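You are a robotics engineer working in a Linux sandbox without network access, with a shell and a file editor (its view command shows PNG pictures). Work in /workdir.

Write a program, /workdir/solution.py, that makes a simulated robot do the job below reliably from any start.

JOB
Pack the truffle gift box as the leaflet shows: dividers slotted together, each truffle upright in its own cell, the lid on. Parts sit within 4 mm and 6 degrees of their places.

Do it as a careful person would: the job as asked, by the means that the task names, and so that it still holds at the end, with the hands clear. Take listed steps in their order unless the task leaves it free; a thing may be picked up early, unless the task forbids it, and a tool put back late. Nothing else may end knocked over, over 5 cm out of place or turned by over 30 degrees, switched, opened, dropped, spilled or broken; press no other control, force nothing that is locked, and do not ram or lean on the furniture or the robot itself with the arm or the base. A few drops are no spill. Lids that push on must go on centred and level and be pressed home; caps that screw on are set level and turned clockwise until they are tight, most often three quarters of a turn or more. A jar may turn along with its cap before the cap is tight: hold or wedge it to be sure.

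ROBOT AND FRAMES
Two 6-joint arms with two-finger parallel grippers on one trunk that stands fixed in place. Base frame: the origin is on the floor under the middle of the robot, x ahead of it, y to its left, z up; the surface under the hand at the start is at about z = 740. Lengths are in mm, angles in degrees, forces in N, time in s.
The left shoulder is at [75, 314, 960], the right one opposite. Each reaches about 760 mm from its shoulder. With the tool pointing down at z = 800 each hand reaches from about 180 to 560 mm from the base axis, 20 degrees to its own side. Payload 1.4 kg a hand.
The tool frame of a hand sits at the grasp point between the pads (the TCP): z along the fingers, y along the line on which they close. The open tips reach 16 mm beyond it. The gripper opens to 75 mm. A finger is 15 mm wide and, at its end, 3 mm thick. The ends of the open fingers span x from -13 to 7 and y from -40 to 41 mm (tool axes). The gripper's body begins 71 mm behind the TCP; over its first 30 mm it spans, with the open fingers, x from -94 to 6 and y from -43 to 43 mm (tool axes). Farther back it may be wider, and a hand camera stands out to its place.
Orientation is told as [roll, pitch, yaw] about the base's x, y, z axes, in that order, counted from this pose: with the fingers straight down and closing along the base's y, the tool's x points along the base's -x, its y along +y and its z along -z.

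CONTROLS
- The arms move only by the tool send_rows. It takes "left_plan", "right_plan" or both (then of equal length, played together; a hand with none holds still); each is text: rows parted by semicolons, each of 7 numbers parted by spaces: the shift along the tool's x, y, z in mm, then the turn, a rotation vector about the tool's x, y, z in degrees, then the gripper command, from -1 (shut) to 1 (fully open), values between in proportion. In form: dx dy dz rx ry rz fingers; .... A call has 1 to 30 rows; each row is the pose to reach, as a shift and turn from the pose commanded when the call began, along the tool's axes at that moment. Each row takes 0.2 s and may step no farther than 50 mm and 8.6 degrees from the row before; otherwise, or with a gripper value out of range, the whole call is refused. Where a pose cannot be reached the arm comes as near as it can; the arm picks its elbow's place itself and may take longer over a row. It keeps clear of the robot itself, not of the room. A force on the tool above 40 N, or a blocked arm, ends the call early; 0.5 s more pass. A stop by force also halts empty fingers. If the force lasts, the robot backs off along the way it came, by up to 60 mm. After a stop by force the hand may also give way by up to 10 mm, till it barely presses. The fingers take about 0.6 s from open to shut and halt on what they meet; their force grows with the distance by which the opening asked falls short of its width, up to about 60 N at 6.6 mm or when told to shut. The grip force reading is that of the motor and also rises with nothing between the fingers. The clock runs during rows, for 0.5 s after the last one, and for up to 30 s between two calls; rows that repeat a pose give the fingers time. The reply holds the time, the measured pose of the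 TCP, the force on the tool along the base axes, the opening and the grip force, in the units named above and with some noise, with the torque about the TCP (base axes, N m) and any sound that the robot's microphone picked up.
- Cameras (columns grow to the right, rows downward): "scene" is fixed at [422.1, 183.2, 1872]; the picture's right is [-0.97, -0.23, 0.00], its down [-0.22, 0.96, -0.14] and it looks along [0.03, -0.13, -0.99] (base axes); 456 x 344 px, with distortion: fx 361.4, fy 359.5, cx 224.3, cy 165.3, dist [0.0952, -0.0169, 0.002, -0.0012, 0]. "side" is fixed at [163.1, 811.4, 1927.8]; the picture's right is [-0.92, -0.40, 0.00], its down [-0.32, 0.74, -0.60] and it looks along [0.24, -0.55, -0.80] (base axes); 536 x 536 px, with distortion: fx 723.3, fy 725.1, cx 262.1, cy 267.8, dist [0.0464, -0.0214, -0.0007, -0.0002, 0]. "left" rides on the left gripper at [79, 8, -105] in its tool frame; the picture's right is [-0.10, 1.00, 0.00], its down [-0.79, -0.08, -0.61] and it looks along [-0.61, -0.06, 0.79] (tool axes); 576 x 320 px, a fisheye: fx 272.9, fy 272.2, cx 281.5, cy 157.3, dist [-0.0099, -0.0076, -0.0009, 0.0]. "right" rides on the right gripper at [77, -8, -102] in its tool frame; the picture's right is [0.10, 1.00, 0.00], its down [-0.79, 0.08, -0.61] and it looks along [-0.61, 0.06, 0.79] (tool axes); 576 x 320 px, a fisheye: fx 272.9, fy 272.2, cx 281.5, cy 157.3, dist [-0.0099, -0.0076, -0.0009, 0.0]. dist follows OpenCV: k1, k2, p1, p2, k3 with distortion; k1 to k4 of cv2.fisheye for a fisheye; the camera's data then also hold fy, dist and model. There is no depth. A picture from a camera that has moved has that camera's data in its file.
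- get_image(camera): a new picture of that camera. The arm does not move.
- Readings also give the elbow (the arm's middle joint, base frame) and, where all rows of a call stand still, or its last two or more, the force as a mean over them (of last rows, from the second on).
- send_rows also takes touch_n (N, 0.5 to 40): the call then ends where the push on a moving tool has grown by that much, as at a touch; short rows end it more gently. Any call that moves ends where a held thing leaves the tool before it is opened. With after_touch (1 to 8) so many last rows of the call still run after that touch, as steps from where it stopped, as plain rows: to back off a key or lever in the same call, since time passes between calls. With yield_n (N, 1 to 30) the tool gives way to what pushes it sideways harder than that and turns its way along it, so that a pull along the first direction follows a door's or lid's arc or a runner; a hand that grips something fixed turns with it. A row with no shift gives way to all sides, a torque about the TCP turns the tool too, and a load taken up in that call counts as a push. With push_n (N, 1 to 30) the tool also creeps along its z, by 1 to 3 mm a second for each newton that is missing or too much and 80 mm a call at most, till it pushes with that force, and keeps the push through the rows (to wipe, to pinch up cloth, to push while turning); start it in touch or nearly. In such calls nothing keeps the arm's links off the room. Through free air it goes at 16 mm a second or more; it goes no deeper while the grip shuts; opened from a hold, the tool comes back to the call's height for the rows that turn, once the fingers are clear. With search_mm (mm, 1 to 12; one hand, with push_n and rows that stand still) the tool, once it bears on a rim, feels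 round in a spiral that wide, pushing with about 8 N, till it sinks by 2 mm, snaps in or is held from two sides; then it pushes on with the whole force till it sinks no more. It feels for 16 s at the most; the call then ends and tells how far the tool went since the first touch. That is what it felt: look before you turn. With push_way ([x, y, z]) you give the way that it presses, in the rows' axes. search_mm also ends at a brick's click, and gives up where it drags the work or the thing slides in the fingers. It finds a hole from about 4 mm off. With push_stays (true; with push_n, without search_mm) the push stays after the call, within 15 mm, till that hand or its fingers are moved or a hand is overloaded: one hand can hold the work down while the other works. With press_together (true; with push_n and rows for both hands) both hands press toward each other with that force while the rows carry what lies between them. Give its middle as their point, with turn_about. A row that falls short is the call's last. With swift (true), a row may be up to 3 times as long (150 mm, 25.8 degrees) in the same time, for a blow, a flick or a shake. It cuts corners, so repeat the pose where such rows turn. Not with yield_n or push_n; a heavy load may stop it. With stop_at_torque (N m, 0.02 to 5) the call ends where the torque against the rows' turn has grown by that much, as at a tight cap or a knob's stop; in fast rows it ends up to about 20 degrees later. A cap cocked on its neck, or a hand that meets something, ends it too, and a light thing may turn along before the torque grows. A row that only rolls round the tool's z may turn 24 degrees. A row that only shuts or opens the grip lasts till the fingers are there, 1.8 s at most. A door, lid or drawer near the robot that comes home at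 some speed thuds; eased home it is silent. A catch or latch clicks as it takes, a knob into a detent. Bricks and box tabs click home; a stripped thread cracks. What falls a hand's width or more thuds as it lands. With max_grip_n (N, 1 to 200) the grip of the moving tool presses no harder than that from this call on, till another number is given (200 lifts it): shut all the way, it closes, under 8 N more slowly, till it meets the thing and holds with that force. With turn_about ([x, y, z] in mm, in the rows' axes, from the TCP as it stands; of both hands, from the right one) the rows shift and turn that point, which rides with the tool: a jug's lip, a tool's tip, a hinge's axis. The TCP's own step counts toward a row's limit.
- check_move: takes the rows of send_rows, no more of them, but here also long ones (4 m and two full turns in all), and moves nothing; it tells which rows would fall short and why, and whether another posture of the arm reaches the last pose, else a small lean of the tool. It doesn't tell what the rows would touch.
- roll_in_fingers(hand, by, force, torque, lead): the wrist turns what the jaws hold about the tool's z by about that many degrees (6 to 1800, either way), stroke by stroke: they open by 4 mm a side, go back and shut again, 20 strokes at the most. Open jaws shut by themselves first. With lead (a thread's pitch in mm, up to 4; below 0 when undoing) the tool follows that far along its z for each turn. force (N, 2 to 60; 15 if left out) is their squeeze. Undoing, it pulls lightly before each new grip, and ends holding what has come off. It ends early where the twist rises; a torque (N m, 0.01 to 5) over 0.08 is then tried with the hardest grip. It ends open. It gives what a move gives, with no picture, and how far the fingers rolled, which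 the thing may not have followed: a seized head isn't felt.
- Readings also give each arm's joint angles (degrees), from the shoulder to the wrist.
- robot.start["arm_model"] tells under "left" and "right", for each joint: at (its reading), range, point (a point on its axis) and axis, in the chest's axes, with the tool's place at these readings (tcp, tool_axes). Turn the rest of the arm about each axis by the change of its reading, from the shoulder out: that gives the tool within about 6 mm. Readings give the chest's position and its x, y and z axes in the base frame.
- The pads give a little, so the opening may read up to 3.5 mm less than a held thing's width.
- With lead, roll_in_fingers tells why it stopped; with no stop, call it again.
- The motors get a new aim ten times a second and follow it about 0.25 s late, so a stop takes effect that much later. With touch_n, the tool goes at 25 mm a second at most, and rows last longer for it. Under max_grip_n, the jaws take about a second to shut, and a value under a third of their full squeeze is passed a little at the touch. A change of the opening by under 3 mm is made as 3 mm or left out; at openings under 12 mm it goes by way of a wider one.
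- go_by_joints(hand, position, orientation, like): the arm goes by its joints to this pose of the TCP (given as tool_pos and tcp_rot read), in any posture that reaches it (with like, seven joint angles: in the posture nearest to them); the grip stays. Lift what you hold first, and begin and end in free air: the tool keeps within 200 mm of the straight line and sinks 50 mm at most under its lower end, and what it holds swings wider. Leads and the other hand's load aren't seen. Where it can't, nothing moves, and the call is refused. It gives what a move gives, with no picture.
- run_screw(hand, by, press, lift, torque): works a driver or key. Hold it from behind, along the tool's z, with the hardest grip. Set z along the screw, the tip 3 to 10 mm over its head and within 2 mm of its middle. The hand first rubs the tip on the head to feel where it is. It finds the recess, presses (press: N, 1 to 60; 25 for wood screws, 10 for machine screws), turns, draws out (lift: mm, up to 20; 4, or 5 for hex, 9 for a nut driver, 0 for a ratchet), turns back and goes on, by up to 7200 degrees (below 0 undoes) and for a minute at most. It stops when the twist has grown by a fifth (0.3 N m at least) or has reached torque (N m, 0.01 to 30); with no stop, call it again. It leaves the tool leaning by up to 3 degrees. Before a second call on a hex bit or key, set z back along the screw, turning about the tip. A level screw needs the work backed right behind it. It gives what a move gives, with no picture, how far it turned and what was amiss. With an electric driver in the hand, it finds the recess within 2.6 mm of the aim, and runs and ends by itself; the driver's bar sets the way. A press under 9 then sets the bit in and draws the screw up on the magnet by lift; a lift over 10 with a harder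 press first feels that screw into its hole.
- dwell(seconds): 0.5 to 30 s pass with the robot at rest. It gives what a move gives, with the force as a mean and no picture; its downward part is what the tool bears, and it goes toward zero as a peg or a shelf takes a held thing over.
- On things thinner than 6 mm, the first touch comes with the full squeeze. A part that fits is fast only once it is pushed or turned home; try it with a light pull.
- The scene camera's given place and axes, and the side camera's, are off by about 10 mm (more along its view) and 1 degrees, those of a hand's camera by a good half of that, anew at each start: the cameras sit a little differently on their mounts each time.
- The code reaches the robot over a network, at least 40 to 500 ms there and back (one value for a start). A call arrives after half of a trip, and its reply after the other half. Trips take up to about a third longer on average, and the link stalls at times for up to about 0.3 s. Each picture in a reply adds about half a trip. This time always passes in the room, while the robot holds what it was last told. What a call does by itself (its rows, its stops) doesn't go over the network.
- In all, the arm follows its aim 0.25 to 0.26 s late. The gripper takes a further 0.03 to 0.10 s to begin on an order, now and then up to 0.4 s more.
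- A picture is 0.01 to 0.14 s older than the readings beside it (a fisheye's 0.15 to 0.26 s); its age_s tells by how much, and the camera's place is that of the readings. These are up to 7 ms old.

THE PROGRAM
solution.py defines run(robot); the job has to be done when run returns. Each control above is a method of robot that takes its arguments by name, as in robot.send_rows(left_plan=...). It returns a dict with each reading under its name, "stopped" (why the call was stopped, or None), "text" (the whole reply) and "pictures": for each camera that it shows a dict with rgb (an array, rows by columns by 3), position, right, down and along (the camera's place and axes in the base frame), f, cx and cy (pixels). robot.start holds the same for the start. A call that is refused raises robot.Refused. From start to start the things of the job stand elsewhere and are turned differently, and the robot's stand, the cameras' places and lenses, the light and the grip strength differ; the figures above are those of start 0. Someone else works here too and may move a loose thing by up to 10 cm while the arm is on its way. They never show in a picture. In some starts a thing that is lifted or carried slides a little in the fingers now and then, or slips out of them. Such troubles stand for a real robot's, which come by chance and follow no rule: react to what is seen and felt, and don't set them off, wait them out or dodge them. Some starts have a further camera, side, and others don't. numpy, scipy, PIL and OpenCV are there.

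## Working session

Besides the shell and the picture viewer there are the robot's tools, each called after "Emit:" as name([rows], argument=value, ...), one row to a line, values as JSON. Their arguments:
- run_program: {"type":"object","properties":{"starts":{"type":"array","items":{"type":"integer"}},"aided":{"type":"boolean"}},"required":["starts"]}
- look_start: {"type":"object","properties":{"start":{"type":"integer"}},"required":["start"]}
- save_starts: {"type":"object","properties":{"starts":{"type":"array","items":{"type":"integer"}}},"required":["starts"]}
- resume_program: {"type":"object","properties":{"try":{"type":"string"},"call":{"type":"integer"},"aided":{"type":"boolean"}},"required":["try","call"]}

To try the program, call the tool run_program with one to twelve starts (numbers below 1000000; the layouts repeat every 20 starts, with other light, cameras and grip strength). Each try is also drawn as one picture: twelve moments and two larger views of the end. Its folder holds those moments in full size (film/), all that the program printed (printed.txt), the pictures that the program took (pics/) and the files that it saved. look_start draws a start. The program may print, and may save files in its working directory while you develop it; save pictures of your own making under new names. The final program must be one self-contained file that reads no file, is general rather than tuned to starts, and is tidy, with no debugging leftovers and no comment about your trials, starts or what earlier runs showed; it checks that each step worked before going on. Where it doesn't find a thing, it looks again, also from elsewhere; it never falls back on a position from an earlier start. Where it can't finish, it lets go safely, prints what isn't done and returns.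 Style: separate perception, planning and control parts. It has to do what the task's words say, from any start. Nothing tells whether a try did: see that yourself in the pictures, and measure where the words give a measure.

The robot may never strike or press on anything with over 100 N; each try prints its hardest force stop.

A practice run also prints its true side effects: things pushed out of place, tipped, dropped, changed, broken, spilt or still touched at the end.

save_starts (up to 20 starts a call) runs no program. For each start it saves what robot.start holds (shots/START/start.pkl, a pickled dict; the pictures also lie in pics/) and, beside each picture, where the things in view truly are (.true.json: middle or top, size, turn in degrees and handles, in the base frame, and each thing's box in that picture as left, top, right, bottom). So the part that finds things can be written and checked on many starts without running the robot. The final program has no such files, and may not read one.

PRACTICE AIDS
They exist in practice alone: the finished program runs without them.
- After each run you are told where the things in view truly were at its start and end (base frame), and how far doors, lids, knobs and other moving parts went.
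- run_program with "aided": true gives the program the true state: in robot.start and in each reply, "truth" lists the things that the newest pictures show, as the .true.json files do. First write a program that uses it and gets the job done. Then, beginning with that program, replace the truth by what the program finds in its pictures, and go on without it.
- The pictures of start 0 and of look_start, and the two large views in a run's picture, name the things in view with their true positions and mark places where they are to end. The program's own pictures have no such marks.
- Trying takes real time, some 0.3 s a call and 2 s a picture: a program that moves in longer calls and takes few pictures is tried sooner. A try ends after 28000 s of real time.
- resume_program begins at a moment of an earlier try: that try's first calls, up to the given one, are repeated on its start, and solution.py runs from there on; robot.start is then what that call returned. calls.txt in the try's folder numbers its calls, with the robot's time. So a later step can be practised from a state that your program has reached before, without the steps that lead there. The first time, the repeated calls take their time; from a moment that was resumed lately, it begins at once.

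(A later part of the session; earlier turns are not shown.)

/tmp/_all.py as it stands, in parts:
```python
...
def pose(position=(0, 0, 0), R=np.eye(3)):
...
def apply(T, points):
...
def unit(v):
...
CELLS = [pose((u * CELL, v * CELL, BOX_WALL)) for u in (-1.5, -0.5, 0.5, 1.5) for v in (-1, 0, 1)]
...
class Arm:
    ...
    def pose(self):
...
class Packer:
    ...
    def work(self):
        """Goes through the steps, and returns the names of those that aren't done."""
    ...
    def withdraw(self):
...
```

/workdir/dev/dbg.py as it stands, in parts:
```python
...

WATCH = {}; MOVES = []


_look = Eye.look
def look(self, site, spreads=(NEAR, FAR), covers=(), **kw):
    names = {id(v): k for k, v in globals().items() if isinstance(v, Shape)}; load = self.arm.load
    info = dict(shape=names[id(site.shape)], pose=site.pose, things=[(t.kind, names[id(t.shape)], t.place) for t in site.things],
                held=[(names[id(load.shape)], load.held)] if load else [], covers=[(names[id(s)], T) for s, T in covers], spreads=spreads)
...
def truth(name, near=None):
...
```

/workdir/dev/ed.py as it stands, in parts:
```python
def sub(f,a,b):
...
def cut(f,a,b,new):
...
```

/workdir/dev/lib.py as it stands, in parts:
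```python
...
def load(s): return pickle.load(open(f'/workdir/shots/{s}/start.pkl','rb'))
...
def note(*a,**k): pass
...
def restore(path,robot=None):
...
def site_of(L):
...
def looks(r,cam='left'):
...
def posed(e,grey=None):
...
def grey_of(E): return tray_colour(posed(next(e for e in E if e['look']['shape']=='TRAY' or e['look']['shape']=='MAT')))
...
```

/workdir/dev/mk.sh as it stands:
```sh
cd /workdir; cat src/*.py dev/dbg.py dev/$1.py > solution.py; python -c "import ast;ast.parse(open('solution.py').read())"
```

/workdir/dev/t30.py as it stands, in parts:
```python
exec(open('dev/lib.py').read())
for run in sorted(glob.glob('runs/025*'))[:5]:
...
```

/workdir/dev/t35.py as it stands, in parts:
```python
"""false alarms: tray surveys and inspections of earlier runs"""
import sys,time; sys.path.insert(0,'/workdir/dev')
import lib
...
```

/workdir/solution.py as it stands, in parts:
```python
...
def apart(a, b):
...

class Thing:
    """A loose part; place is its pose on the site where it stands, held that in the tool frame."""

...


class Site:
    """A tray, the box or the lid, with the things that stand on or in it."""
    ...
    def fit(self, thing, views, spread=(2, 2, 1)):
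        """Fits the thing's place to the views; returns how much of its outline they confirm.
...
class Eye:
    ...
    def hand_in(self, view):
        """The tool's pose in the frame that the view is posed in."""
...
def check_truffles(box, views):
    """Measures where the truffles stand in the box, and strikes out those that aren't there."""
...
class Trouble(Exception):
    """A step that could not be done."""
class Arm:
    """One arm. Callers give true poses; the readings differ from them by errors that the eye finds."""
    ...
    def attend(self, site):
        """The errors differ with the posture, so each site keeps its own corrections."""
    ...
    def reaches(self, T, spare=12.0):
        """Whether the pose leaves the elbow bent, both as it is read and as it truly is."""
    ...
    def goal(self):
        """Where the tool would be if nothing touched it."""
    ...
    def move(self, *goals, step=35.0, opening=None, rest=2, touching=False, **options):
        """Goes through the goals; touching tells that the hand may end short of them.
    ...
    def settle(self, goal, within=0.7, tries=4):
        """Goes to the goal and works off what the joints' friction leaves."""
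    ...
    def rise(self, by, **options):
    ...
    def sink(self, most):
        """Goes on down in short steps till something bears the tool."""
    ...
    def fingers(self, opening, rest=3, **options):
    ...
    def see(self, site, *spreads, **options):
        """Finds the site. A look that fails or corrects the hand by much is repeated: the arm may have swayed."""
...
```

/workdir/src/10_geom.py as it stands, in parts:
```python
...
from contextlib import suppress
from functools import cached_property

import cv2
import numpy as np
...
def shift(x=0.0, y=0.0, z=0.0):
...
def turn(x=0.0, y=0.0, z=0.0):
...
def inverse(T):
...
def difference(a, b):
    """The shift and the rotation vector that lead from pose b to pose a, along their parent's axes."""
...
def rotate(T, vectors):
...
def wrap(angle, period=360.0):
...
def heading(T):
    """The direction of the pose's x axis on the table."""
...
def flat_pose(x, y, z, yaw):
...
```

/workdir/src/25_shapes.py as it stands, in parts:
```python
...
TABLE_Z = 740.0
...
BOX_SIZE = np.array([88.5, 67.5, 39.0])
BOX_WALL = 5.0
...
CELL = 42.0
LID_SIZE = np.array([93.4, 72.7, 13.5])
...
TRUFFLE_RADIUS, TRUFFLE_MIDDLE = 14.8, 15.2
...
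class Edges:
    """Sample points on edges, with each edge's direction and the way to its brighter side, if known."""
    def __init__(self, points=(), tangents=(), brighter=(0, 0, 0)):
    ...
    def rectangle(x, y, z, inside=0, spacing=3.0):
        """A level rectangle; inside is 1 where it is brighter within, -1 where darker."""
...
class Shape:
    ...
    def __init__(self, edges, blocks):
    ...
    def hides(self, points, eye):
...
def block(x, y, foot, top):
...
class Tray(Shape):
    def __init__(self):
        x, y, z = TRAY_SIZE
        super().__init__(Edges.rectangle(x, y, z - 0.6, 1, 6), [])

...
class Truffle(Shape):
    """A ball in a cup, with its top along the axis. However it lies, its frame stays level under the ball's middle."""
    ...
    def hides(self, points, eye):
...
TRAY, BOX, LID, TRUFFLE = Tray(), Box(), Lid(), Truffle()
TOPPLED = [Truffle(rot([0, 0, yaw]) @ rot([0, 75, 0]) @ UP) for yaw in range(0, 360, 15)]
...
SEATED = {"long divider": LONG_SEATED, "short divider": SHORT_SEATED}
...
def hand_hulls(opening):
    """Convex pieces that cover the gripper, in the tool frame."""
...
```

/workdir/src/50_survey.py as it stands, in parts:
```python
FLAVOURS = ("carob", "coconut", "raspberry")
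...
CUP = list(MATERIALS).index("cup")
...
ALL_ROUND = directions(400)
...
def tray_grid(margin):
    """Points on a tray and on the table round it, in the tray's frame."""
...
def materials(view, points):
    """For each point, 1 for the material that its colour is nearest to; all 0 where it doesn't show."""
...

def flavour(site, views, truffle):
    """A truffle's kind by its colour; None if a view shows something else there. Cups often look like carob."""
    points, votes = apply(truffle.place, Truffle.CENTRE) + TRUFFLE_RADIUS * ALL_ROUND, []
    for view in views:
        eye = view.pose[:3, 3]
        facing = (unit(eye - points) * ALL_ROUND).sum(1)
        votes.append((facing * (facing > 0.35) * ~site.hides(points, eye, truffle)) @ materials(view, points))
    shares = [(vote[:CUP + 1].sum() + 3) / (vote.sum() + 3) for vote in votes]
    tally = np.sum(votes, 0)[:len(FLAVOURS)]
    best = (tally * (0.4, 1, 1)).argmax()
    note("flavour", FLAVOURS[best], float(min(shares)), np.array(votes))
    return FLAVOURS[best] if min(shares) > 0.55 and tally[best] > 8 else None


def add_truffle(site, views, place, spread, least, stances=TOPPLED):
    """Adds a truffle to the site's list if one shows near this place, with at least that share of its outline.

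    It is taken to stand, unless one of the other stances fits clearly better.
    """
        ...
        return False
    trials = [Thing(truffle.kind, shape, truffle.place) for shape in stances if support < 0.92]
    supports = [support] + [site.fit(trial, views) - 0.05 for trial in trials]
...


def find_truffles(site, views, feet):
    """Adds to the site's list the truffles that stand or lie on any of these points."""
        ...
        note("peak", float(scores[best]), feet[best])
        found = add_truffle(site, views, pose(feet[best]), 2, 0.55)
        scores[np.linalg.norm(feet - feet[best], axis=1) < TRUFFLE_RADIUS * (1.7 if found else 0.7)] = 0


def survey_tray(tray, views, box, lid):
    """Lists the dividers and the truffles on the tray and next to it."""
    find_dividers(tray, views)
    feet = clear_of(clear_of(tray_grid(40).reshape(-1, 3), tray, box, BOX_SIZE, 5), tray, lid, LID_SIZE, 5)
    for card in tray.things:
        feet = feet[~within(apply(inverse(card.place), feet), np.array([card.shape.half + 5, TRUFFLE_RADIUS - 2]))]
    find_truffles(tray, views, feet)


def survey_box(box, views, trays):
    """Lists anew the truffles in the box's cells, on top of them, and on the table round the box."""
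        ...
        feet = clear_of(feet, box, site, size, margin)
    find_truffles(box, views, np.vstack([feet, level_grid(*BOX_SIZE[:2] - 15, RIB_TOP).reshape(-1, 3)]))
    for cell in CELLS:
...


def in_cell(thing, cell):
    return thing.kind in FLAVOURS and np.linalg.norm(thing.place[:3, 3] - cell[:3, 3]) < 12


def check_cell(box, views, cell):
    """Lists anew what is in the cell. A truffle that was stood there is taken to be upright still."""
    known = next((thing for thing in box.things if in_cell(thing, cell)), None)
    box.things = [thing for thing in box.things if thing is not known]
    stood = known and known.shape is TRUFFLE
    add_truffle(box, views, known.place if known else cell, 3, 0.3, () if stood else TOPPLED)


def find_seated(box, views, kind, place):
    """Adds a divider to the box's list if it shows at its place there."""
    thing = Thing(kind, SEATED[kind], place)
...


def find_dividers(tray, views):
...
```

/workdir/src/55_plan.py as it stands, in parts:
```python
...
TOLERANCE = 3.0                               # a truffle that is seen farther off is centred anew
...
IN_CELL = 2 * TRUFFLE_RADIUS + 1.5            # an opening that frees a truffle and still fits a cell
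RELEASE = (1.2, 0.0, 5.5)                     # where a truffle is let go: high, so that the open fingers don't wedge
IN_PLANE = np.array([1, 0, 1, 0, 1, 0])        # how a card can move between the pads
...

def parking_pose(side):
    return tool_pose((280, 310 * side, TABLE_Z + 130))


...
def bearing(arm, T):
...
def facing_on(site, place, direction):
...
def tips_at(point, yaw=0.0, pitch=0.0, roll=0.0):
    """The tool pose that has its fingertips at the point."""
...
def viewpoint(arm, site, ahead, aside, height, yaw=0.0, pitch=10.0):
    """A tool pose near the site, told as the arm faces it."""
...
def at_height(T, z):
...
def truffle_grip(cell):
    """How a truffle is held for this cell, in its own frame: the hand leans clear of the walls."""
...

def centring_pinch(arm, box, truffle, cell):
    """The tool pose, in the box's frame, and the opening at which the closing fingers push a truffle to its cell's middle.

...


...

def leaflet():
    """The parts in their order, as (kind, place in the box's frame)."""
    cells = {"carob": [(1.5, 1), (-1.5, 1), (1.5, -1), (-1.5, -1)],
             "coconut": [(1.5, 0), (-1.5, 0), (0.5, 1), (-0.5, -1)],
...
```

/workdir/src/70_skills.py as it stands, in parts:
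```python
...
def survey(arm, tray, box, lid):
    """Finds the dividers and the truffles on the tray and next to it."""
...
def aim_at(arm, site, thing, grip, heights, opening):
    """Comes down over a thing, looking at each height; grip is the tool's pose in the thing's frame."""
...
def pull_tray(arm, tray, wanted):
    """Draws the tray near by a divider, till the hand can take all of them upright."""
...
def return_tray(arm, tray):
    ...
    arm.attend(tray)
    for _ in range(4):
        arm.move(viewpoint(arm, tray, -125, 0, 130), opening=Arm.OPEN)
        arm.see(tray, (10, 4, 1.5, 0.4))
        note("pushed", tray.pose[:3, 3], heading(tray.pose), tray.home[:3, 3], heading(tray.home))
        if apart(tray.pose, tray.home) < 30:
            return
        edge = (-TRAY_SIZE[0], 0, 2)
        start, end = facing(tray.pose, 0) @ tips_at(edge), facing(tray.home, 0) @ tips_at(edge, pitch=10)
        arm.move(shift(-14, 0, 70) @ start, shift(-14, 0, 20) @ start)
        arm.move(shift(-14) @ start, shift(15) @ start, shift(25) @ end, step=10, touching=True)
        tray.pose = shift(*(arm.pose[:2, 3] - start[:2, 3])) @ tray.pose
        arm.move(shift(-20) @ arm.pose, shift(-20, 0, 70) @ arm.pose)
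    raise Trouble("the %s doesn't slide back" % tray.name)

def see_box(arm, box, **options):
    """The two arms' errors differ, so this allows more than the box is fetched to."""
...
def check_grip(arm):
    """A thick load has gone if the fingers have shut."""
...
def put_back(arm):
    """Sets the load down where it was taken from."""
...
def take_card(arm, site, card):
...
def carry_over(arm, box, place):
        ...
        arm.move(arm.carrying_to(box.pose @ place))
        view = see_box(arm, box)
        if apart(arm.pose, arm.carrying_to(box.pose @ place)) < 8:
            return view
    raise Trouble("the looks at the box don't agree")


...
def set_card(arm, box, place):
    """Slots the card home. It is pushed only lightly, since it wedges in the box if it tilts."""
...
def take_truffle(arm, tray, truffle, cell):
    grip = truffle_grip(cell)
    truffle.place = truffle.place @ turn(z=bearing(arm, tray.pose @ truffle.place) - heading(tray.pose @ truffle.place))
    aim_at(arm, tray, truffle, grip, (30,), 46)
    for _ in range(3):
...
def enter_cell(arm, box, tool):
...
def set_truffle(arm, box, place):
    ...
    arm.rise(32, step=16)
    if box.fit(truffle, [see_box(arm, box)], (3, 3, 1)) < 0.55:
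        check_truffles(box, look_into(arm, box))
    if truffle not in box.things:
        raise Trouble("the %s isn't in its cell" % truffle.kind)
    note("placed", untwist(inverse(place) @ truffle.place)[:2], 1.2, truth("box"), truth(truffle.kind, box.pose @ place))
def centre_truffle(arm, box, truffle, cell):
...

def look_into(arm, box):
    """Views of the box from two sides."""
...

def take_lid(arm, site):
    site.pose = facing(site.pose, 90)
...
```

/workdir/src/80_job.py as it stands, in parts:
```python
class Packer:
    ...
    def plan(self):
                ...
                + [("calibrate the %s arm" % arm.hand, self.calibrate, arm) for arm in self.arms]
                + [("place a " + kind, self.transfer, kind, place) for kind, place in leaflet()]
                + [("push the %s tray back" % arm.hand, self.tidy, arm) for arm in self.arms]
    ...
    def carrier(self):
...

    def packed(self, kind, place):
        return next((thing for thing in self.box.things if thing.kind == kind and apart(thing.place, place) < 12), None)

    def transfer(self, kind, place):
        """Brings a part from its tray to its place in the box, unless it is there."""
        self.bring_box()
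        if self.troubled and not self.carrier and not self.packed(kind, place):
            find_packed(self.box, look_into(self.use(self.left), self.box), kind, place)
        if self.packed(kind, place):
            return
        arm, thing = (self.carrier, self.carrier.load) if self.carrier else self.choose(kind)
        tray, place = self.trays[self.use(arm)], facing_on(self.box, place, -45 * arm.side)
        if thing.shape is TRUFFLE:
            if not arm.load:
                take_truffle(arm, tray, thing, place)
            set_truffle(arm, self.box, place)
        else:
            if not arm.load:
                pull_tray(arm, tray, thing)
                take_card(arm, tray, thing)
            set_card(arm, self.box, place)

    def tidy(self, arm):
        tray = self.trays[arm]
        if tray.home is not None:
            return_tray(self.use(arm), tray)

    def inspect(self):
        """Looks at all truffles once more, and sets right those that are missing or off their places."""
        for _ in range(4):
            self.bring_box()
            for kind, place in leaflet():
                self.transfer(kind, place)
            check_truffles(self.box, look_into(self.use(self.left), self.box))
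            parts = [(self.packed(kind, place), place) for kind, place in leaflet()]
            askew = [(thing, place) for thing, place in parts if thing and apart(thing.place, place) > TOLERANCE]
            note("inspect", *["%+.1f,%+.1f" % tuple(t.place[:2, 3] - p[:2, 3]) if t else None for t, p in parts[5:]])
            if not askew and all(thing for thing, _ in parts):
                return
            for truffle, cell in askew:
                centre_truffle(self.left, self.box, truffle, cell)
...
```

```bash
cd /workdir; cat dev/ed.py; cat > /tmp/p.py <<'E'
import sys; sys.path.insert(0,'/workdir/dev')
from ed import *
f='src/50_survey.py'
s=open(f).read()
a=s.index('def flavour('); b=s.index('def add_truffle(')
s=s[:a]+'''def flavour(site, views, truffle):
    """A truffle's kind by its colour; None if mostly something else shows there. Cups often look like carob."""
    points, votes = apply(truffle.place, Truffle.CENTRE) + TRUFFLE_RADIUS * ALL_ROUND, 0.0
    for view in views:
        eye = view.pose[:3, 3]
        facing = (unit(eye - points) * ALL_ROUND).sum(1)
        votes += (facing * (facing > 0.35) * ~site.hides(points, eye, truffle)) @ materials(view, points)
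    best = (votes[:len(FLAVOURS)] * (0.4, 1, 1)).argmax()
    note("flavour", FLAVOURS[best], float(votes[:CUP + 1].sum() / max(votes.sum(), 1)), votes)
    return FLAVOURS[best] if votes[:CUP + 1].sum() > 0.5 * votes.sum() and votes[best] > 8 else None


'''+s[b:]
s=s.replace('def find_truffles(site, views, feet):','def find_truffles(site, views, feet, least):').replace('pose(feet[best]), 2, 0.55)','pose(feet[best]), 2, least)')
s=s.replace('find_truffles(tray, views, feet)','find_truffles(tray, views, feet, 0.55)').replace('RIB_TOP).reshape(-1, 3)]))','RIB_TOP).reshape(-1, 3)]), 0.72)')
open(f,'w').write(s)
f='src/25_shapes.py'
s=open(f).read()
s=s.replace("super().__init__(Edges.rectangle(x, y, z - 0.6, 1, 6), [])","super().__init__(Edges.rectangle(x, y, z - 0.6, 1, 6), [block(x, y, 0, z - 0.6)])")
open(f,'w').write(s)
E
python /tmp/p.py; (timeout 550 python dev/t33.py > /tmp/t33.txt 2>&1 &) ; timeout 560 python dev/t35.py; cat /tmp/t33.txt
```

```text
def sub(f,a,b):
    f='/workdir/'+f; s=open(f).read(); assert s.count(a)==1,(f,a,s.count(a)); open(f,'w').write(s.replace(a,b))
def cut(f,a,b,new):
    f='/workdir/'+f; s=open(f).read(); i=s.index(a); j=s.index(b,i) if b else len(s); open(f,'w').write(s[:i]+new+s[j:])
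104 tray aaaaaaaaoooo margin 0.12 | box 7 7 [] [0.44, 0.46, 0.46, 0.48, 0.55, 0.59, 0.59, 0.67] fresh 7 a | box 12 12 [] [0.41, 0.42, 0.43, 0.43, 0.49, 0.5, 0.51, 0.52, 0.57, 0.57, 0.57, 0.58, 0.58, 0.59, 0.61, 0.63, 0.63, 0.64, 0.66, 0.69, 0.71] fresh 12 aa 
105 tray aaaaaaaaoooo margin -0.08 | box 12 12 [] [0.43, 0.46, 0.47, 0.48, 0.49, 0.49, 0.5, 0.52, 0.53, 0.54, 0.54, 0.58, 0.58, 0.59, 0.59, 0.59, 0.6, 0.62, 0.62, 0.64] fresh 12 aa 
106 tray aaaaaaaaoooo margin 0.13 | box 9 9 [] [0.41, 0.41, 0.47, 0.49, 0.51, 0.52, 0.53, 0.53, 0.53, 0.65, 0.71] fresh 9 aa | box 10 9 [] [0.41, 0.51, 0.52, 0.52, 0.55, 0.61, 0.68] fresh 9 aa 
107 tray aaaaaaaaoooo margin -0.08 | box 12 12 [] [0.41, 0.41, 0.45, 0.46, 0.46, 0.47, 0.48, 0.5, 0.52, 0.54, 0.55, 0.55, 0.55, 0.56, 0.58, 0.61, 0.62, 0.62, 0.63, 0.63, 0.63, 0.67, 0.69] fresh 12 aa 
109 tray aaaaaaaaoooo margin 0.09 
110 tray aaaaaaaaoooo margin 0.15 
111 tray aaaaaaaaoooo margin 0.10 | box 12 12 [] [0.44, 0.44, 0.46, 0.47, 0.48, 0.48, 0.53, 0.54, 0.59, 0.62, 0.62, 0.63, 0.67, 0.69, 0.69, 0.7] fresh 12 aa 
112 tray aaaaaaaaoooo margin 0.17 
106 tray aaaaaaaaoooo margin 0.10 | box 12 12 [] [0.45, 0.46, 0.47, 0.48, 0.48, 0.49, 0.54, 0.55, 0.55, 0.55, 0.56, 0.58, 0.59, 0.61, 0.63, 0.64, 0.65, 0.66, 0.7] fresh 12 aaa 
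109 tray aaaaaaaaoooo margin 0.11 
110 tray aaaaaaaaoooo margin 0.11 | box 12 12 [] [0.41, 0.44, 0.46, 0.47, 0.48, 0.5, 0.51, 0.54, 0.56, 0.57, 0.58, 0.59, 0.59, 0.65, 0.69, 0.7] fresh 12 a 
112 tray aaaaaaaaoooo margin 0.11 | box 1 2 [('car', 399, 142, 740)] [] fresh 1  | box 12 12 [('car', 397, 141, 740, 'az92', 't75')] [0.44, 0.46, 0.47, 0.48, 0.49, 0.49, 0.49, 0.53, 0.56, 0.56, 0.57, 0.57, 0.59, 0.59, 0.61, 0.62, 0.62, 0.63, 0.64, 0.66] fresh 11 aaa 
[('coc', 436, 52, 767), ('ras', 408, 12, 767), ('coc', 404, 125, 740), ('car', 360, -50, 745), ('coc', 405, -10, 745, 'az-167', 't75'), ('car', 363, 77, 745)] 2.5020556449890137
[('coc', 437, 52, 767), ('ras', 408, 12, 767), ('coc', 404, 125, 740), ('ras', 321, 142, 740, 'az12', 't75'), ('car', 318, 195, 740, 'az102', 't75'), ('ras', 430, 138, 740), ('car', 360, -50, 745), ('coc', 404, -12, 745, 'az87', 't75'), ('car', 363, 77, 745)] 6.045295715332031
[('car', 349, 412, 748), ('car', 313, 195, 740, 'az102', 't75'), ('ras', 457, 320, 748), ('coc', 388, 278, 748)] 0.7530524730682373
```

View /workdir/start0/pics/000_side.png

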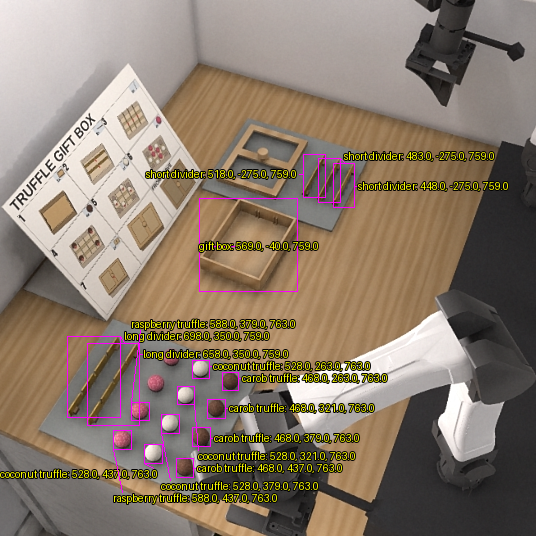

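```bash
cd /workdir; cat > /tmp/p.py <<'E'
import sys; sys.path.insert(0,'/workdir/dev')
from ed import *
# shapes: points over the hand
sub('src/25_shapes.py','''class Thing:
''','''def hand_points(opening):
    """Points all over the gripper and its camera, in the tool frame."""
    camera = [(x, y, z) for x in (55, 100) for y in (-28, 28) for z in (-88, -125)]
    shares = np.linspace(0, 0.5, 4)[:, None, None, None]
    hulls = map(np.array, hand_hulls(opening) + [camera])
    return np.vstack([(hull + shares * (hull[:, None] - hull)).reshape(-1, 3) for hull in hulls])


class Thing:
''')
sub('src/55_plan.py','''def centring_pinch(''','''def clearance(points, parts):
    """How far the points stay above the table and off these parts, (shape, pose) each."""
    gaps = [points[..., 2].min(-1) - TABLE_Z]
    for shape, T in parts:
        local = apply(inverse(T), points)
        gaps += [np.maximum(low - local, local - high).max(-1).min(-1) for low, high in shape.blocks]
    return np.min(gaps, 0)


def obstacles(sites, without):
    return [(shape, site.pose @ T) for site in sites for shape, T in [(site.shape, np.eye(4))] + site.parts(without)]


def facing_arm(arm, T):
    return flat_pose(*T[:3, 3], bearing(arm, T))


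def is_ready(arm, tray, truffle, parts):
    """Whether a truffle stands upright on the tray, with room for the fingers."""
    tool = facing_arm(arm, tray.pose @ truffle.place) @ tips_at(Truffle.CENTRE, pitch=20)
    return truffle.shape is TRUFFLE and truffle.place[2, 3] > 1 and clearance(apply(tool, hand_points(AROUND)), parts) > 1


def stray_grip(yaw, pitch, roll=0.0):
    return tips_at(Truffle.CENTRE, yaw, pitch, roll) @ shift(z=4)


def righting_grips(arm, T, axis, parts):
    """How to take a truffle that lies at T with its top along the axis, and how to hold it when it is set down.

    The hand stands it up by changing its own pitch; what tilt is left, the cup's flat foot takes out.
    """
    def tilt_left(grip, pitch):
        return np.degrees(np.arccos(np.clip(rotate(stray_grip(0, pitch) @ inverse(grip), axis)[2], -1, 1)))

    options, points = [], hand_points(AROUND - 4)
    for yaw, pitch, roll in product(range(0, 360, 15), PITCHES, (0, -12, 12)):
        grip, away = stray_grip(yaw, pitch, roll), abs(wrap(heading(T) + yaw - bearing(arm, T)))
        if away < 110 and arm.reaches(T @ grip) and arm.reaches(shift(z=60) @ T @ grip):
            left, last = min((max(tilt_left(grip, last), 15) + abs(last - 20) / 20, last) for last in PITCHES)
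            room = min(clearance(apply(T @ grip, points), parts), 6)
            options.append((left + away / 20 + abs(pitch - 20) / 20 + abs(roll) / 6 - 3 * room - 30 * min(room, 0), yaw, pitch, roll, last))
    if not options:
        raise Trouble("can't reach a stray truffle")
    cost, *angles, last = min(options)
    note("righting", float(cost), angles, last)
    return stray_grip(*angles), stray_grip(0, last)


def free_spot(arm, tray, grip, parts):
    """A place on the tray where the hand can set a truffle down with this grip."""
    spots = [facing_arm(arm, tray.pose @ pose(point)) for point in tray_grid(-30)[::8, ::8].reshape(-1, 3)]
    points = np.vstack([apply(grip, hand_points(AROUND)), Truffle.CENTRE + 25 * ALL_ROUND[:200:5]])
    spots = [T for T in spots if arm.reaches(T @ grip) and arm.reaches(shift(z=70) @ T @ grip)]
    if not spots:
        raise Trouble("can't reach the " + tray.name)
    others = [(shape, T) for shape, T in parts if shape is not TRAY]
    return inverse(tray.pose) @ max(spots, key=lambda T: min(clearance(apply(T, points), others), 14) - apart(T, tray.pose) / 100)


def centring_pinch(''')
sub('src/55_plan.py','''RELEASE = ''','''AROUND = 46.0                                 # an opening that goes round a free-standing truffle
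PITCHES = (20, 0, 38, -22)                    # the last two have the camera or the gripper's body just over the box
RELEASE = ''')
sub('src/10_geom.py','from functools import cached_property\n','from functools import cached_property\nfrom itertools import product\n')

f='src/70_skills.py'
sub(f,'''    find_dividers(tray, views)
    find_truffles(tray, views, 40, [(box, BOX_SIZE), (lid, LID_SIZE)])
    note("survey", [(t.kind[:3], *(tray.pose @ t.place)[:2, 3].round().astype(int).tolist()) for t in tray.things])''','''    survey_tray(tray, views, box, lid)
    note("survey", tell(tray))''')
sub(f,'''    truffle.place = truffle.place @ turn(z=bearing(arm, tray.pose @ truffle.place) - heading(tray.pose @ truffle.place))
    aim_at(arm, tray, truffle, grip, (30,), 46)''','''    truffle.place = inverse(tray.pose) @ facing_arm(arm, tray.pose @ truffle.place)
    aim_at(arm, tray, truffle, grip, (30,), AROUND)''')
sub(f,'''    if box.fit(truffle, [see_box(arm, box)], (3, 3, 1)) < 0.55:
        check_truffles(box, look_into(arm, box))
    if truffle not in box.things:
''','''    view = see_box(arm, box)
    if box.fit(truffle, [view], (3, 3, 1)) < 0.55 or not flavour(box, [view], truffle):
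        check_cell(box, look_into(arm, box), place)
    if truffle not in box.things:
''')
cut(f,'def look_into(','def take_lid(','''def look_into(arm, box, viewpoints=INTO_CELLS):
    views = []
    arm.attend(box)
    for viewpoint_ in viewpoints:
        arm.move(viewpoint(arm, box, *viewpoint_), opening=Arm.OPEN)
        views.append(see_box(arm, box))
    return views


def take_stray(arm, site, truffle, grip):
    """Takes a truffle from wherever it lies. The hand goes by the truffle alone, since the site may be out of view."""
    spot = Site(truffle.kind, truffle.shape)
    spot.pose = site.pose @ truffle.place
    covers = [(shape, inverse(spot.pose) @ T) for shape, T in obstacles([site], truffle)]
    arm.attend(site)
    arm.attend(spot)
    arm.move(at_height(arm.goal, max(arm.goal[2, 3], TABLE_Z + 110)), shift(z=75) @ spot.pose @ grip, opening=AROUND - 4)
    for height, spread in ((45, 8), (22, 4), (0, 3)):
        arm.settle(shift(z=height) @ spot.pose @ grip, within=1.5, tries=2)
        arm.see(spot, (spread, 0.001, 1.5, 0.001), covers=covers)
    arm.settle(spot.pose @ grip, within=1.2, tries=2)
    note("stray", spot.pose[:3, 3], truth("truffle", spot.pose))
    arm.grip(site, truffle, 4)
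    arm.rise(60, step=15, rest=0, touching=True)


def take_out(arm, box, truffle, cell):
    """Takes a truffle from a cell, where there is room for the fingers only once it is in the middle."""
    if apart(truffle.place, cell) > 2:
        centre_truffle(arm, box, truffle, cell)
    tool = cell @ truffle_grip(cell)
    arm.attend(box)
    arm.move(at_height(arm.goal, max(arm.goal[2, 3], TABLE_Z + 80)), box.pose @ shift(z=45) @ tool, opening=IN_CELL)
    see_box(arm, box)
    enter_cell(arm, box, shift(z=RELEASE[2]) @ tool)
    arm.sink(6)
    note("out", difference(arm.eye.hand_in(see_box(arm, box, keep=False)), tool), arm.force, truth("truffle", box.pose @ cell))
    arm.grip(box, truffle, 4)
    arm.rise(15, step=4, rest=0, touching=True)
    arm.rise(45, step=15, rest=0, touching=True)


def rescue(arm, site, truffle, tray, sites):
    """Stands a stray truffle on a free spot of the tray, as nearly upright as one grip allows."""
    parts = obstacles(sites, truffle)
    cell = next((place for _, place in leaflet() if site.shape is BOX and in_cell(truffle, place)), None)
    if cell is None:
        grip, last_grip = righting_grips(arm, site.pose @ truffle.place, truffle.shape.axis, parts)
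    else:
        cell = facing_on(site, cell, -45 * arm.side)
        last_grip = truffle_grip(cell)
    spot = free_spot(arm, tray, last_grip, parts)
    take_stray(arm, site, truffle, grip) if cell is None else take_out(arm, site, truffle, cell)
    truffle.kind, truffle.source, truffle.place, truffle.held = "stray truffle", tray, shift(z=1) @ spot, inverse(last_grip)
    check_grip(arm)
    put_back(arm)
    note("rescued", truth("truffle", tray.pose @ spot))


''')
sub(f,'for viewpoint_ in viewpoints:\n        arm.move(viewpoint(arm, box, *viewpoint_)','for stance in viewpoints:\n        arm.move(viewpoint(arm, box, *stance)')
sub('src/55_plan.py','''

def parking_pose(''','''
# Places from which to look at the box: ahead, aside, height, yaw.
INTO_CELLS = [(-20, 45, 100, -30), (-20, -45, 100, 30)]
ROUND_BOX = [(-110, -60, 150, 35), (-170, 40, 130, -15), (40, 0, 130, 0)] + INTO_CELLS


def parking_pose(''')
cut('src/50_survey.py','def in_cell(','def find_seated(','''def in_cell(thing, cell):
    return thing.kind in FLAVOURS and np.linalg.norm(thing.place[:3, 3] - cell[:3, 3]) < 12


def check_cell(box, views, cell):
    """Lists anew what is in the cell. A truffle that was stood there is taken to be upright still."""
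    known = next((thing for thing in box.things if in_cell(thing, cell)), None)
    if known and known.shape is TRUFFLE and box.fit(known, views, (3, 3, 1)) > 0.3 and flavour(box, views, known):
        return
    box.things = [thing for thing in box.things if thing is not known]
    add_truffle(box, views, cell, 3, 0.3)


''')
sub('src/50_survey.py','spread, least, stances=TOPPLED):','spread, least):')
sub('src/50_survey.py','for shape in stances if','for shape in TOPPLED if')
sub('src/50_survey.py','unless one of the other stances fits','unless a toppled one fits')

f='src/80_job.py'
cut(f,'    def packed(self','    def tidy(self','''    def packed(self, kind, place):
        return next((thing for thing in self.box.things
                     if thing.kind == kind and thing.shape not in TOPPLED and np.linalg.norm((thing.place - place)[:3, 3]) < 12), None)

    def rescue(self, arm, site, truffle):
        tray = self.trays[arm]
        rescue(self.use(arm), site, truffle, tray, [self.box, self.lid, *self.trays.values()])
        survey(arm, tray, self.box, self.lid)

    def gather_strays(self):
        """Takes stock of the box, and brings truffles that have gone astray in or near it to a tray."""
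        arm = self.use(self.left)
        for _ in range(4):
            survey_box(self.box, look_into(arm, self.box, ROUND_BOX), self.trays.values())
            packed = [self.packed(kind, place) for kind, place in leaflet()]
            strays = [truffle for truffle in self.box.truffles if truffle not in packed]
            note("strays", tell(self.box), len(strays))
            if not strays:
                return
            if not self.trays[arm].things:
                survey(arm, self.trays[arm], self.box, self.lid)
            self.rescue(arm, self.box, max(strays, key=lambda truffle: truffle.place[2, 3]))

    def ready_truffle(self, kind):
        """Like choose; a truffle that lies, or stands where the hand has no room, is first set right."""
        for _ in range(4):
            arm, truffle = self.choose(kind)
            if is_ready(arm, self.trays[arm], truffle, obstacles([self.box, self.trays[arm]], truffle)):
                return arm, truffle
            self.rescue(arm, self.trays[arm], truffle)
        raise Trouble("can't stand a %s up" % kind)

    def place_card(self, kind, place):
        """Brings a divider from its tray to its place in the box, unless it is there."""
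        self.bring_box()
        if self.troubled and not self.carrier and not self.packed(kind, place):
            find_seated(self.box, look_into(self.use(self.left), self.box), kind, place)
        if not self.packed(kind, place):
            arm, card = (self.carrier, self.carrier.load) if self.carrier else self.choose(kind)
            if not self.use(arm).load:
                pull_tray(arm, self.trays[arm], card)
                take_card(arm, self.trays[arm], card)
            set_card(arm, self.box, facing_on(self.box, place, -45 * arm.side))

    def place_truffle(self, kind, place):
        """The same for a truffle."""
        if self.carrier and self.carrier.load.kind != kind:
            put_back(self.carrier)
        self.bring_box()
        if self.troubled and not self.carrier and not self.packed(kind, place):
            self.gather_strays()
        if not self.packed(kind, place):
            arm, truffle = (self.carrier, self.carrier.load) if self.carrier else self.ready_truffle(kind)
            place = facing_on(self.box, place, -45 * arm.side)
            if not self.use(arm).load:
                take_truffle(arm, self.trays[arm], truffle, place)
            set_truffle(arm, self.box, place)

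''')
sub(f,'''[("place a " + kind, self.transfer, kind, place) for kind, place in leaflet()]''','''[("place a " + kind, self.place_card, kind, place) for kind, place in DIVIDERS]
                + [("place a %s truffle" % kind, self.place_truffle, kind, place) for kind, place in TRUFFLES]''')
cut(f,'''        for _ in range(4):
            self.bring_box()
            for kind''','''            if not askew''','''        for _ in range(4):
            for kind, place in TRUFFLES:
                self.place_truffle(kind, place)
            views = look_into(self.use(self.left), self.box)
            for _, place in TRUFFLES:
                check_cell(self.box, views, place)
            parts = [(self.packed(kind, place), place) for kind, place in TRUFFLES]
            note("inspect", *["%+.1f,%+.1f" % tuple(t.place[:2, 3] - p[:2, 3]) if t else None for t, p in parts])
            if not all(truffle for truffle, _ in parts):
                raise Trouble("a truffle is missing from its cell")
            askew = [(truffle, place) for truffle, place in parts if apart(truffle.place, place) > TOLERANCE]
''')
sub(f,'if not askew and all(thing for thing, _ in parts):','if not askew:')
sub(f,'for kind, place in leaflet()]','for kind, place in TRUFFLES]')
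sub('src/70_skills.py','for _, place in leaflet() if','for _, place in TRUFFLES if')
cut('src/55_plan.py','\n\ndef leaflet():',None,'')
sub('src/55_plan.py','''

def parking_pose(''','''
# The leaflet: the parts in their order, as (kind, place in the box's frame).
PATTERN = {"carob": [(1.5, 1), (-1.5, 1), (1.5, -1), (-1.5, -1)],
           "coconut": [(1.5, 0), (-1.5, 0), (0.5, 1), (-0.5, -1)],
           "raspberry": [(0.5, 0), (-0.5, 0), (-0.5, 1), (0.5, -1)]}
DIVIDERS = ([("long divider", flat_pose(0, v * CELL, BOX_WALL, 0)) for v in (0.5, -0.5)]
            + [("short divider", flat_pose(u * CELL, 0, BOX_WALL, 90)) for u in (0, 1, -1)])
TRUFFLES = [(kind, flat_pose(u * CELL, v * CELL, BOX_WALL, 90 if v else 0)) for kind in PATTERN for u, v in PATTERN[kind]]


def parking_pose(''')
# dev
sub('dev/dbg.py',"WATCH = {}; MOVES = []\n","""WATCH = {}; MOVES = []
for _k, _s in enumerate(TOPPLED): globals()['TOPPLED_%d' % _k] = _s
del _s


def tell(site): return [(t.kind[:3],*(site.pose@t.place)[:3,3].round().astype(int).tolist())+(('az%d'%np.degrees(np.arctan2(*(site.pose[:3,:3]@t.shape.axis)[1::-1])),) if t.shape in TOPPLED else ()) for t in site.things if t.shape not in SEATED.values()]
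""")
open('dev/lib.py','a').write("\nfor _k, _s in enumerate(TOPPLED): globals()['TOPPLED_%d' % _k] = _s\nclass _P: pass\n")
E
python /tmp/p.py; tail -5 src/55_plan.py; grep -n "def apart" -A3 src/*.py; grep -n "def suited_to" -A8 src/30_view.py; sh dev/mk.sh e8; python dev/names.py solution.py; grep -n leaflet src/*.py
```

```text
             "coconut": [(1.5, 0), (-1.5, 0), (0.5, 1), (-0.5, -1)],
             "raspberry": [(0.5, 0), (-0.5, 0), (-0.5, 1), (0.5, -1)]}
    return ([("long divider", flat_pose(0, v * CELL, BOX_WALL, 0)) for v in (0.5, -0.5)]
            + [("short divider", flat_pose(u * CELL, 0, BOX_WALL, 90)) for u in (0, 1, -1)]
            + [(kind, flat_pose(u * CELL, v * CELL, BOX_WALL, 90 if v else 0)) for kind in FLAVOURS for u, v in cells[kind]])
src/40_find.py:35:def apart(a, b):
src/40_find.py-36-    return np.linalg.norm(a[:2, 3] - b[:2, 3])
src/40_find.py-37-
src/40_find.py-38-
65:    def suited_to(self, shape):
66-        return self.tinted if shape is TRAY else self.golden if isinstance(shape, Divider) else self
67-
68-    def _distort(self, x, y):
69-        k = self.dist
70-        r2 = x * x + y * y
71-        if self.fisheye:
72-            gain = 1 + r2 * (k[0] + r2 * (k[1] + r2 * (k[2] + r2 * k[3])))
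73-            return x * gain, y * gain
undefined [('check_truffles', 'inspect'), ('check_truffles', 'set_truffle'), ('find_packed', 'transfer')]
unused ['MOVES', 'find_seated', 'report', 'run', 'survey_box', 'survey_tray']
unused members []
src/55_plan.py:125:def leaflet():
src/80_job.py:21:                + [("place a " + kind, self.transfer, kind, place) for kind, place in leaflet()]
src/80_job.py:147:            for kind, place in leaflet():
src/80_job.py:150:            parts = [(self.packed(kind, place), place) for kind, place in leaflet()]Traceback (most recent call last):
  File "/tmp/p.py", line 4, in <module>
    sub('src/25_shapes.py','''class Thing:
    ~~~^^^^^^^^^^^^^^^^^^^^^^^^^^^^^^^^^^^
    ''','''def hand_points(opening):
    ^^^^^^^^^^^^^^^^^^^^^^^^^^^^^^^^
    ...<7 lines>...
    class Thing:
    ^^^^^^^^^^^^
    ''')
    ^^^^
  File "/workdir/dev/ed.py", line 3, in sub
    f='/workdir/'+f; s=open(f).read(); assert s.count(a)==1,(f,a,s.count(a)); open(f,'w').write(s.replace(a,b))
                                              ^^^^^^^^^^^^^
AssertionError: ('/workdir/src/25_shapes.py', 'class Thing:\n', 0)
```

```bash
cd /workdir; python - <<'E'
s=open('/tmp/p.py').read()
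a=s.index("sub('src/25_shapes.py','''class Thing:"); b=s.index("sub('src/55_plan.py','''def centring_pinch(")
s=s[:a]+'''open('src/25_shapes.py','a').write(\'\'\'

def hand_points(opening):
    """Points all over the gripper and its camera, in the tool frame."""
    camera = [(x, y, z) for x in (55, 100) for y in (-28, 28) for z in (-88, -125)]
    shares = np.linspace(0, 0.5, 4)[:, None, None, None]
    hulls = map(np.array, hand_hulls(opening) + [camera])
    return np.vstack([(hull + shares * (hull[:, None] - hull)).reshape(-1, 3) for hull in hulls])
\'\'\')
'''+s[b:]
open('/tmp/p.py','w').write(s)
E
python /tmp/p.py; tail -c 300 src/55_plan.py; sh dev/mk.sh e8; python dev/names.py solution.py; grep -n leaflet src/*.py; tail -3 runs/029_start110/calls.txt | cut -c1-200; cat runs/029_start110/printed.txt | cut -c1-300 | tail -3
```

```text
_at(middle, 0, pitch, roll) @ shift(z=-height))
    return inverse(box.pose) @ tool, 2 * half - 1.5


def lid_seat(box):
    return facing_on(box, shift(z=BOX_SIZE[2] - LID_SKIRT), 90)


def knob_grip(lid, pitch):
    return lid @ tips_at((0, 0, (KNOB_FOOT + KNOB_TOP) / 2), -90, pitch) @ shift(z=9)
undefined [('_s', '<module>')]
unused ['MOVES', 'TOPPLED_0', 'TOPPLED_1', 'TOPPLED_10', 'TOPPLED_11', 'TOPPLED_12', 'TOPPLED_13', 'TOPPLED_14', 'TOPPLED_15', 'TOPPLED_16', 'TOPPLED_17', 'TOPPLED_18', 'TOPPLED_19', 'TOPPLED_2', 'TOPPLED_20', 'TOPPLED_21', 'TOPPLED_22', 'TOPPLED_23', 'TOPPLED_3', 'TOPPLED_4', 'TOPPLED_5', 'TOPPLED_6', 'TOPPLED_7', 'TOPPLED_8', 'TOPPLED_9', 'report', 'run']
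unused members []
src/55_plan.py:22:# The leaflet: the parts in their order, as (kind, place in the box's frame).
412 624.6 s get_image
413 627.5 s send_rows
414 627.6 s get_image
7 1.0 raspberry [('car', 317, 194, 755, 74), ('car', 363, -50, 760, 0), ('car', 364, 77, 760, 0), ('coc', 437, 53, 782, 1), ('coc', 406, -11, 759, 74), ('coc', 403, 126, 755, 0)]
8 0.75 raspberry [('car', 317, 194, 755, 74), ('car', 363, -50, 760, 0), ('car', 364, 77, 760, 0), ('coc', 437, 53, 782, 1), ('coc', 406, -11, 759, 74), ('coc', 403, 126, 755, 0), ('ras', 320, 141, 755, 74)]
9 0.3 raspberry [('car', 317, 194, 755, 74), ('car', 363, -50, 760, 0), ('car', 364, 77, 760, 0), ('coc', 437, 53, 782, 1), ('coc', 406, -11, 759, 74), ('coc', 403, 126, 755, 0), ('ras', 320, 141, 755, 74)]
```

```bash
cd /workdir; cat > /tmp/p.py <<'E'
import sys; sys.path.insert(0,'/workdir/dev')
from ed import *
cut('src/55_plan.py','def obstacles(','def facing_arm(','''def obstacles(sites, goal):
    """The sites and all on them but the truffle at the goal, which two of them may list."""
    parts = [(shape, site.pose @ T) for site in sites for shape, T in [(site.shape, np.eye(4))] + site.parts()]
    return [(shape, T) for shape, T in parts if not isinstance(shape, Truffle) or np.linalg.norm((T - goal)[:3, 3]) > TRUFFLE_RADIUS]


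''')
cut('src/55_plan.py','def is_ready(','def stray_grip(','''def is_ready(arm, tray, truffle, box):
    """Whether a truffle stands upright on the tray, with room for the fingers."""
    T = facing_arm(arm, tray.pose @ truffle.place)
    room = clearance(apply(T @ stray_grip(0, 20), hand_points(AROUND)), obstacles([tray, box], T))
    note("room", float(room))
    return truffle.shape is TRUFFLE and truffle.place[2, 3] > 1 and room > 1


''')
sub('src/70_skills.py','in obstacles([site], truffle)]','in obstacles([site], spot.pose)]')
sub('src/70_skills.py','parts = obstacles(sites, truffle)','parts = obstacles(sites, site.pose @ truffle.place)')
sub('src/80_job.py','obstacles([self.box, self.trays[arm]], truffle))','self.box)')
E
python /tmp/p.py; cat > dev/t37.py <<'E'
import sys,time; sys.path.insert(0,'/workdir/dev')
import lib
from lib import *
E=looks('029_start110'); g=grey_of(E)
job=restore('/workdir/runs/029_start110/cp_drop.pkl'); arm=job.left
box=site_of(E[-11]['look']); survey_box(box,[posed(E[i],g) for i in [-11,-10,-9,-7,-5]],job.trays.values())
tray=site_of(E[-1]['look']); tray.things=[]; survey_tray(tray,[posed(e,g) for e in E[-3:]],box,job.lid)
lib.note=lambda tag,*a,**k: print('  ',tag,*['%.2f'%x if isinstance(x,float) else x for x in a])
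print(tray.pose[:3,3],heading(tray.pose),box.pose[:3,3])
for site in (box,tray):
  for t,w in zip(site.truffles,tell(site)):
    print(w); t0=time.time(); T=site.pose@t.place; parts=obstacles([box,tray,job.lid],T)
    if site is tray: is_ready(arm,tray,t,box)
    if any(in_cell(t,c) for c in CELLS): continue
    try:
        a,b=righting_grips(arm,T,t.shape.axis,parts); t1=time.time()
        print('   spot',(tray.pose@free_spot(arm,tray,b,parts))[:3,3],t1-t0,time.time()-t1)
    except Trouble as e: print(e)
R=[]; lib.note=lambda tag,*a,**k: R.append(a[0]) if tag=='room' else None
for r in sorted(glob.glob('/workdir/runs/02[48]*')):
    E=looks(r.split('/')[-1]); g=grey_of(E)
    T=[e for e in E if e['look']['shape'] in('TRAY','MAT')][:3]; tray=site_of(T[-1]['look']); tray.things=[]
    far=Site('x',BOX); far.pose=pose((0,0,0)); R.clear(); survey_tray(tray,[posed(e,g) for e in T],far,far)
    tray.pose=shift(-140)@tray.pose
    for t in sorted(tray.truffles,key=tray.distance): is_ready(arm,tray,t,far); tray.things.remove(t)
    print(r[-3:],np.array(R))
E
python dev/t37.py
```

```text
[456.91 348.48 740.  ] -2.3078495475924843 [403.16  12.35 740.  ]
('car', 363, 77, 745)
('car', 360, -50, 745)
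('coc', 437, 52, 767)
   righting -1.10 [240, 38, 0] 38
   spot [412.36 355.68 748.  ] 1.4109561443328857 1.3947169780731201
('ras', 408, 12, 767)
   righting -0.38 [180, 20, 0] 20
   spot [453.94 394.04 748.  ] 1.2797648906707764 1.3765442371368408
('coc', 404, 125, 740)
   righting 19.69 [270, 38, -12] 38
   spot [412.36 355.68 748.  ] 1.6722450256347656 1.3454563617706299
('ras', 321, 142, 740, 'az12', 't75')
   righting 2.21 [285, -22, 0] 38
   spot [412.36 355.68 748.  ] 1.9348809719085693 1.3128714561462402
('car', 318, 195, 740, 'az102', 't75')
   righting 2.74 [195, 38, 0] -22
   spot [351.6  338.12 748.  ] 1.6251919269561768 0.35901808738708496
('ras', 430, 138, 740)
   righting 0.83 [285, 0, 0] 0
   spot [493.1  372.45 748.  ] 1.5372271537780762 0.9844951629638672
('coc', 404, -12, 745, 'az87', 't75')
('car', 349, 412, 748)
   room 9.99
   righting -2.68 [30, 20, 0] 20
   spot [453.94 394.04 748.  ] 1.7271168231964111 1.2481036186218262
('car', 313, 195, 740, 'az102', 't75')
   room 6.41
   righting 2.74 [285, 38, 0] -22
   spot [351.6  338.12 748.  ] 1.598142147064209 0.35695838928222656
('ras', 457, 320, 748)
   room 9.99
   righting -2.74 [0, 20, 0] 20
   spot [452.33 354.07 748.  ] 1.5451931953430176 1.2924871444702148
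('coc', 388, 278, 748)
   room 9.99
   righting -2.92 [0, 20, 0] 20
   spot [453.94 394.04 748.  ] 1.8634262084960938 1.286059856414795
rt0 [9.99 9.99 9.99 9.99 9.99 9.99 9.99 9.99 9.99 9.99 9.99 9.99]
rt1 [9.99 9.99 9.99 9.99 9.99 9.99 9.99 9.99 9.99 9.99 9.99 9.99]
rt2 [9.99 9.99 9.99 9.99 9.99 9.99 9.99 9.99 9.99 9.99 9.99 9.99]
rt3 [9.99 9.99 9.99 9.99 9.99 9.99 9.99 9.99 9.99 9.99 9.99 9.99]
106 [9.99 9.99 9.99 9.99 9.99 9.99 9.99 9.99 9.99 9.99 9.99 9.99]
109 [9.99 9.99 9.99 9.99 9.99 9.99 9.99 9.99 9.99 9.99 9.99 9.99]
110 [9.99 9.99 9.99 9.99 9.99 9.99 9.99 9.99 9.99 9.99 9.99 9.99]
112 [9.99 9.99 9.99 9.99 9.99 9.99 9.99 9.99 9.99 9.99 9.99 9.99]
```

```bash
cd /workdir; cat > dev/e12.py <<'E'


def main(robot):
    job = restore(robot); n = len(job.steps)
    for arm in job.arms:
        if not hasattr(arm.eye, 'grey'): arm.eye.grey = None
    if job.left.eye.grey is None: survey(job.left, job.trays[job.left], job.box, job.lid)
    job.troubled = True
    undone = job.work()
    job.withdraw()
    if undone: print('Not done from', undone[0], len(undone))
E
sh dev/mk.sh e12; cp -r src old/src_030
```

```text
(no output)
```

Emit:
resume_program(try="029_start110", call=414, aided=true)

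```text
start 110: the program ran to its end; ended at 1695 s after 655 calls; force stops 0; side effects: none; picture: runs/030_start110/film.png
truly, at the start (base frame, mm): gift box middle [564.0, 57.0, 759.0], turned -99.0 degrees; long divider middle [658.0, 350.0, 759.0], turned -90.0 degrees; long divider middle [698.0, 350.0, 759.0], turned -90.0 degrees; short divider middle [448.0, -275.0, 759.0], turned -90.0 degrees; short divider middle [483.0, -275.0, 759.0], turned -90.0 degrees; short divider middle [518.0, -275.0, 759.0], turned -90.0 degrees; carob truffle middle [468.0, 437.0, 763.0], turned -90.0 degrees; carob truffle middle [468.0, 379.0, 763.0], turned -90.0 degrees; carob truffle middle [468.0, 321.0, 763.0], turned -90.0 degrees; carob truffle middle [468.0, 263.0, 763.0], turned -90.0 degrees; coconut truffle middle [528.0, 437.0, 763.0], turned -90.0 degrees; coconut truffle middle [528.0, 379.0, 763.0], turned -90.0 degrees; coconut truffle middle [528.0, 321.0, 763.0], turned -90.0 degrees; coconut truffle middle [528.0, 263.0, 763.0], turned -90.0 degrees; raspberry truffle middle [588.0, 437.0, 763.0], turned -90.0 degrees; raspberry truffle middle [588.0, 379.0, 763.0], turned -90.0 degrees
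truly, at the end (base frame, mm): gift box middle [404.0, 13.0, 759.0], turned -91.0 degrees; long divider middle [383.0, 14.0, 756.0], turned -91.0 degrees; long divider middle [425.0, 13.0, 756.0], turned -91.0 degrees; short divider middle [404.0, 13.0, 756.0], turned 178.0 degrees; short divider middle [405.0, 56.0, 756.0], turned 179.0 degrees; short divider middle [404.0, -29.0, 756.0], turned 180.0 degrees; carob truffle middle [443.0, -51.0, 760.0], turned -109.0 degrees; carob truffle middle [447.0, 76.0, 760.0], turned -14.0 degrees; carob truffle middle [363.0, -50.0, 760.0], turned -98.0 degrees; carob truffle middle [364.0, 77.0, 760.0], turned -87.0 degrees; coconut truffle middle [445.0, -9.0, 760.0], turned 160.0 degrees; coconut truffle middle [406.0, 75.0, 760.0], turned 175.0 degrees; coconut truffle middle [363.0, 36.0, 760.0], turned -95.0 degrees; coconut truffle middle [404.0, -49.0, 760.0], turned 61.0 degrees; raspberry truffle middle [403.0, -5.0, 760.0], turned 166.0 degrees; raspberry truffle middle [406.0, 34.0, 760.0], turned 140.0 degrees
resumed /workdir/runs/029_start110/cp_drop.pkl
Trouble (place a carob truffle): lost sight of the carob
Trouble (place a carob truffle): the left hand doesn't get into the cell
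Trouble (place a carob truffle): the left arm was stopped: stopped in row 4 (left hand): the held thing left the tool; the commanded pose is now the measured one
```

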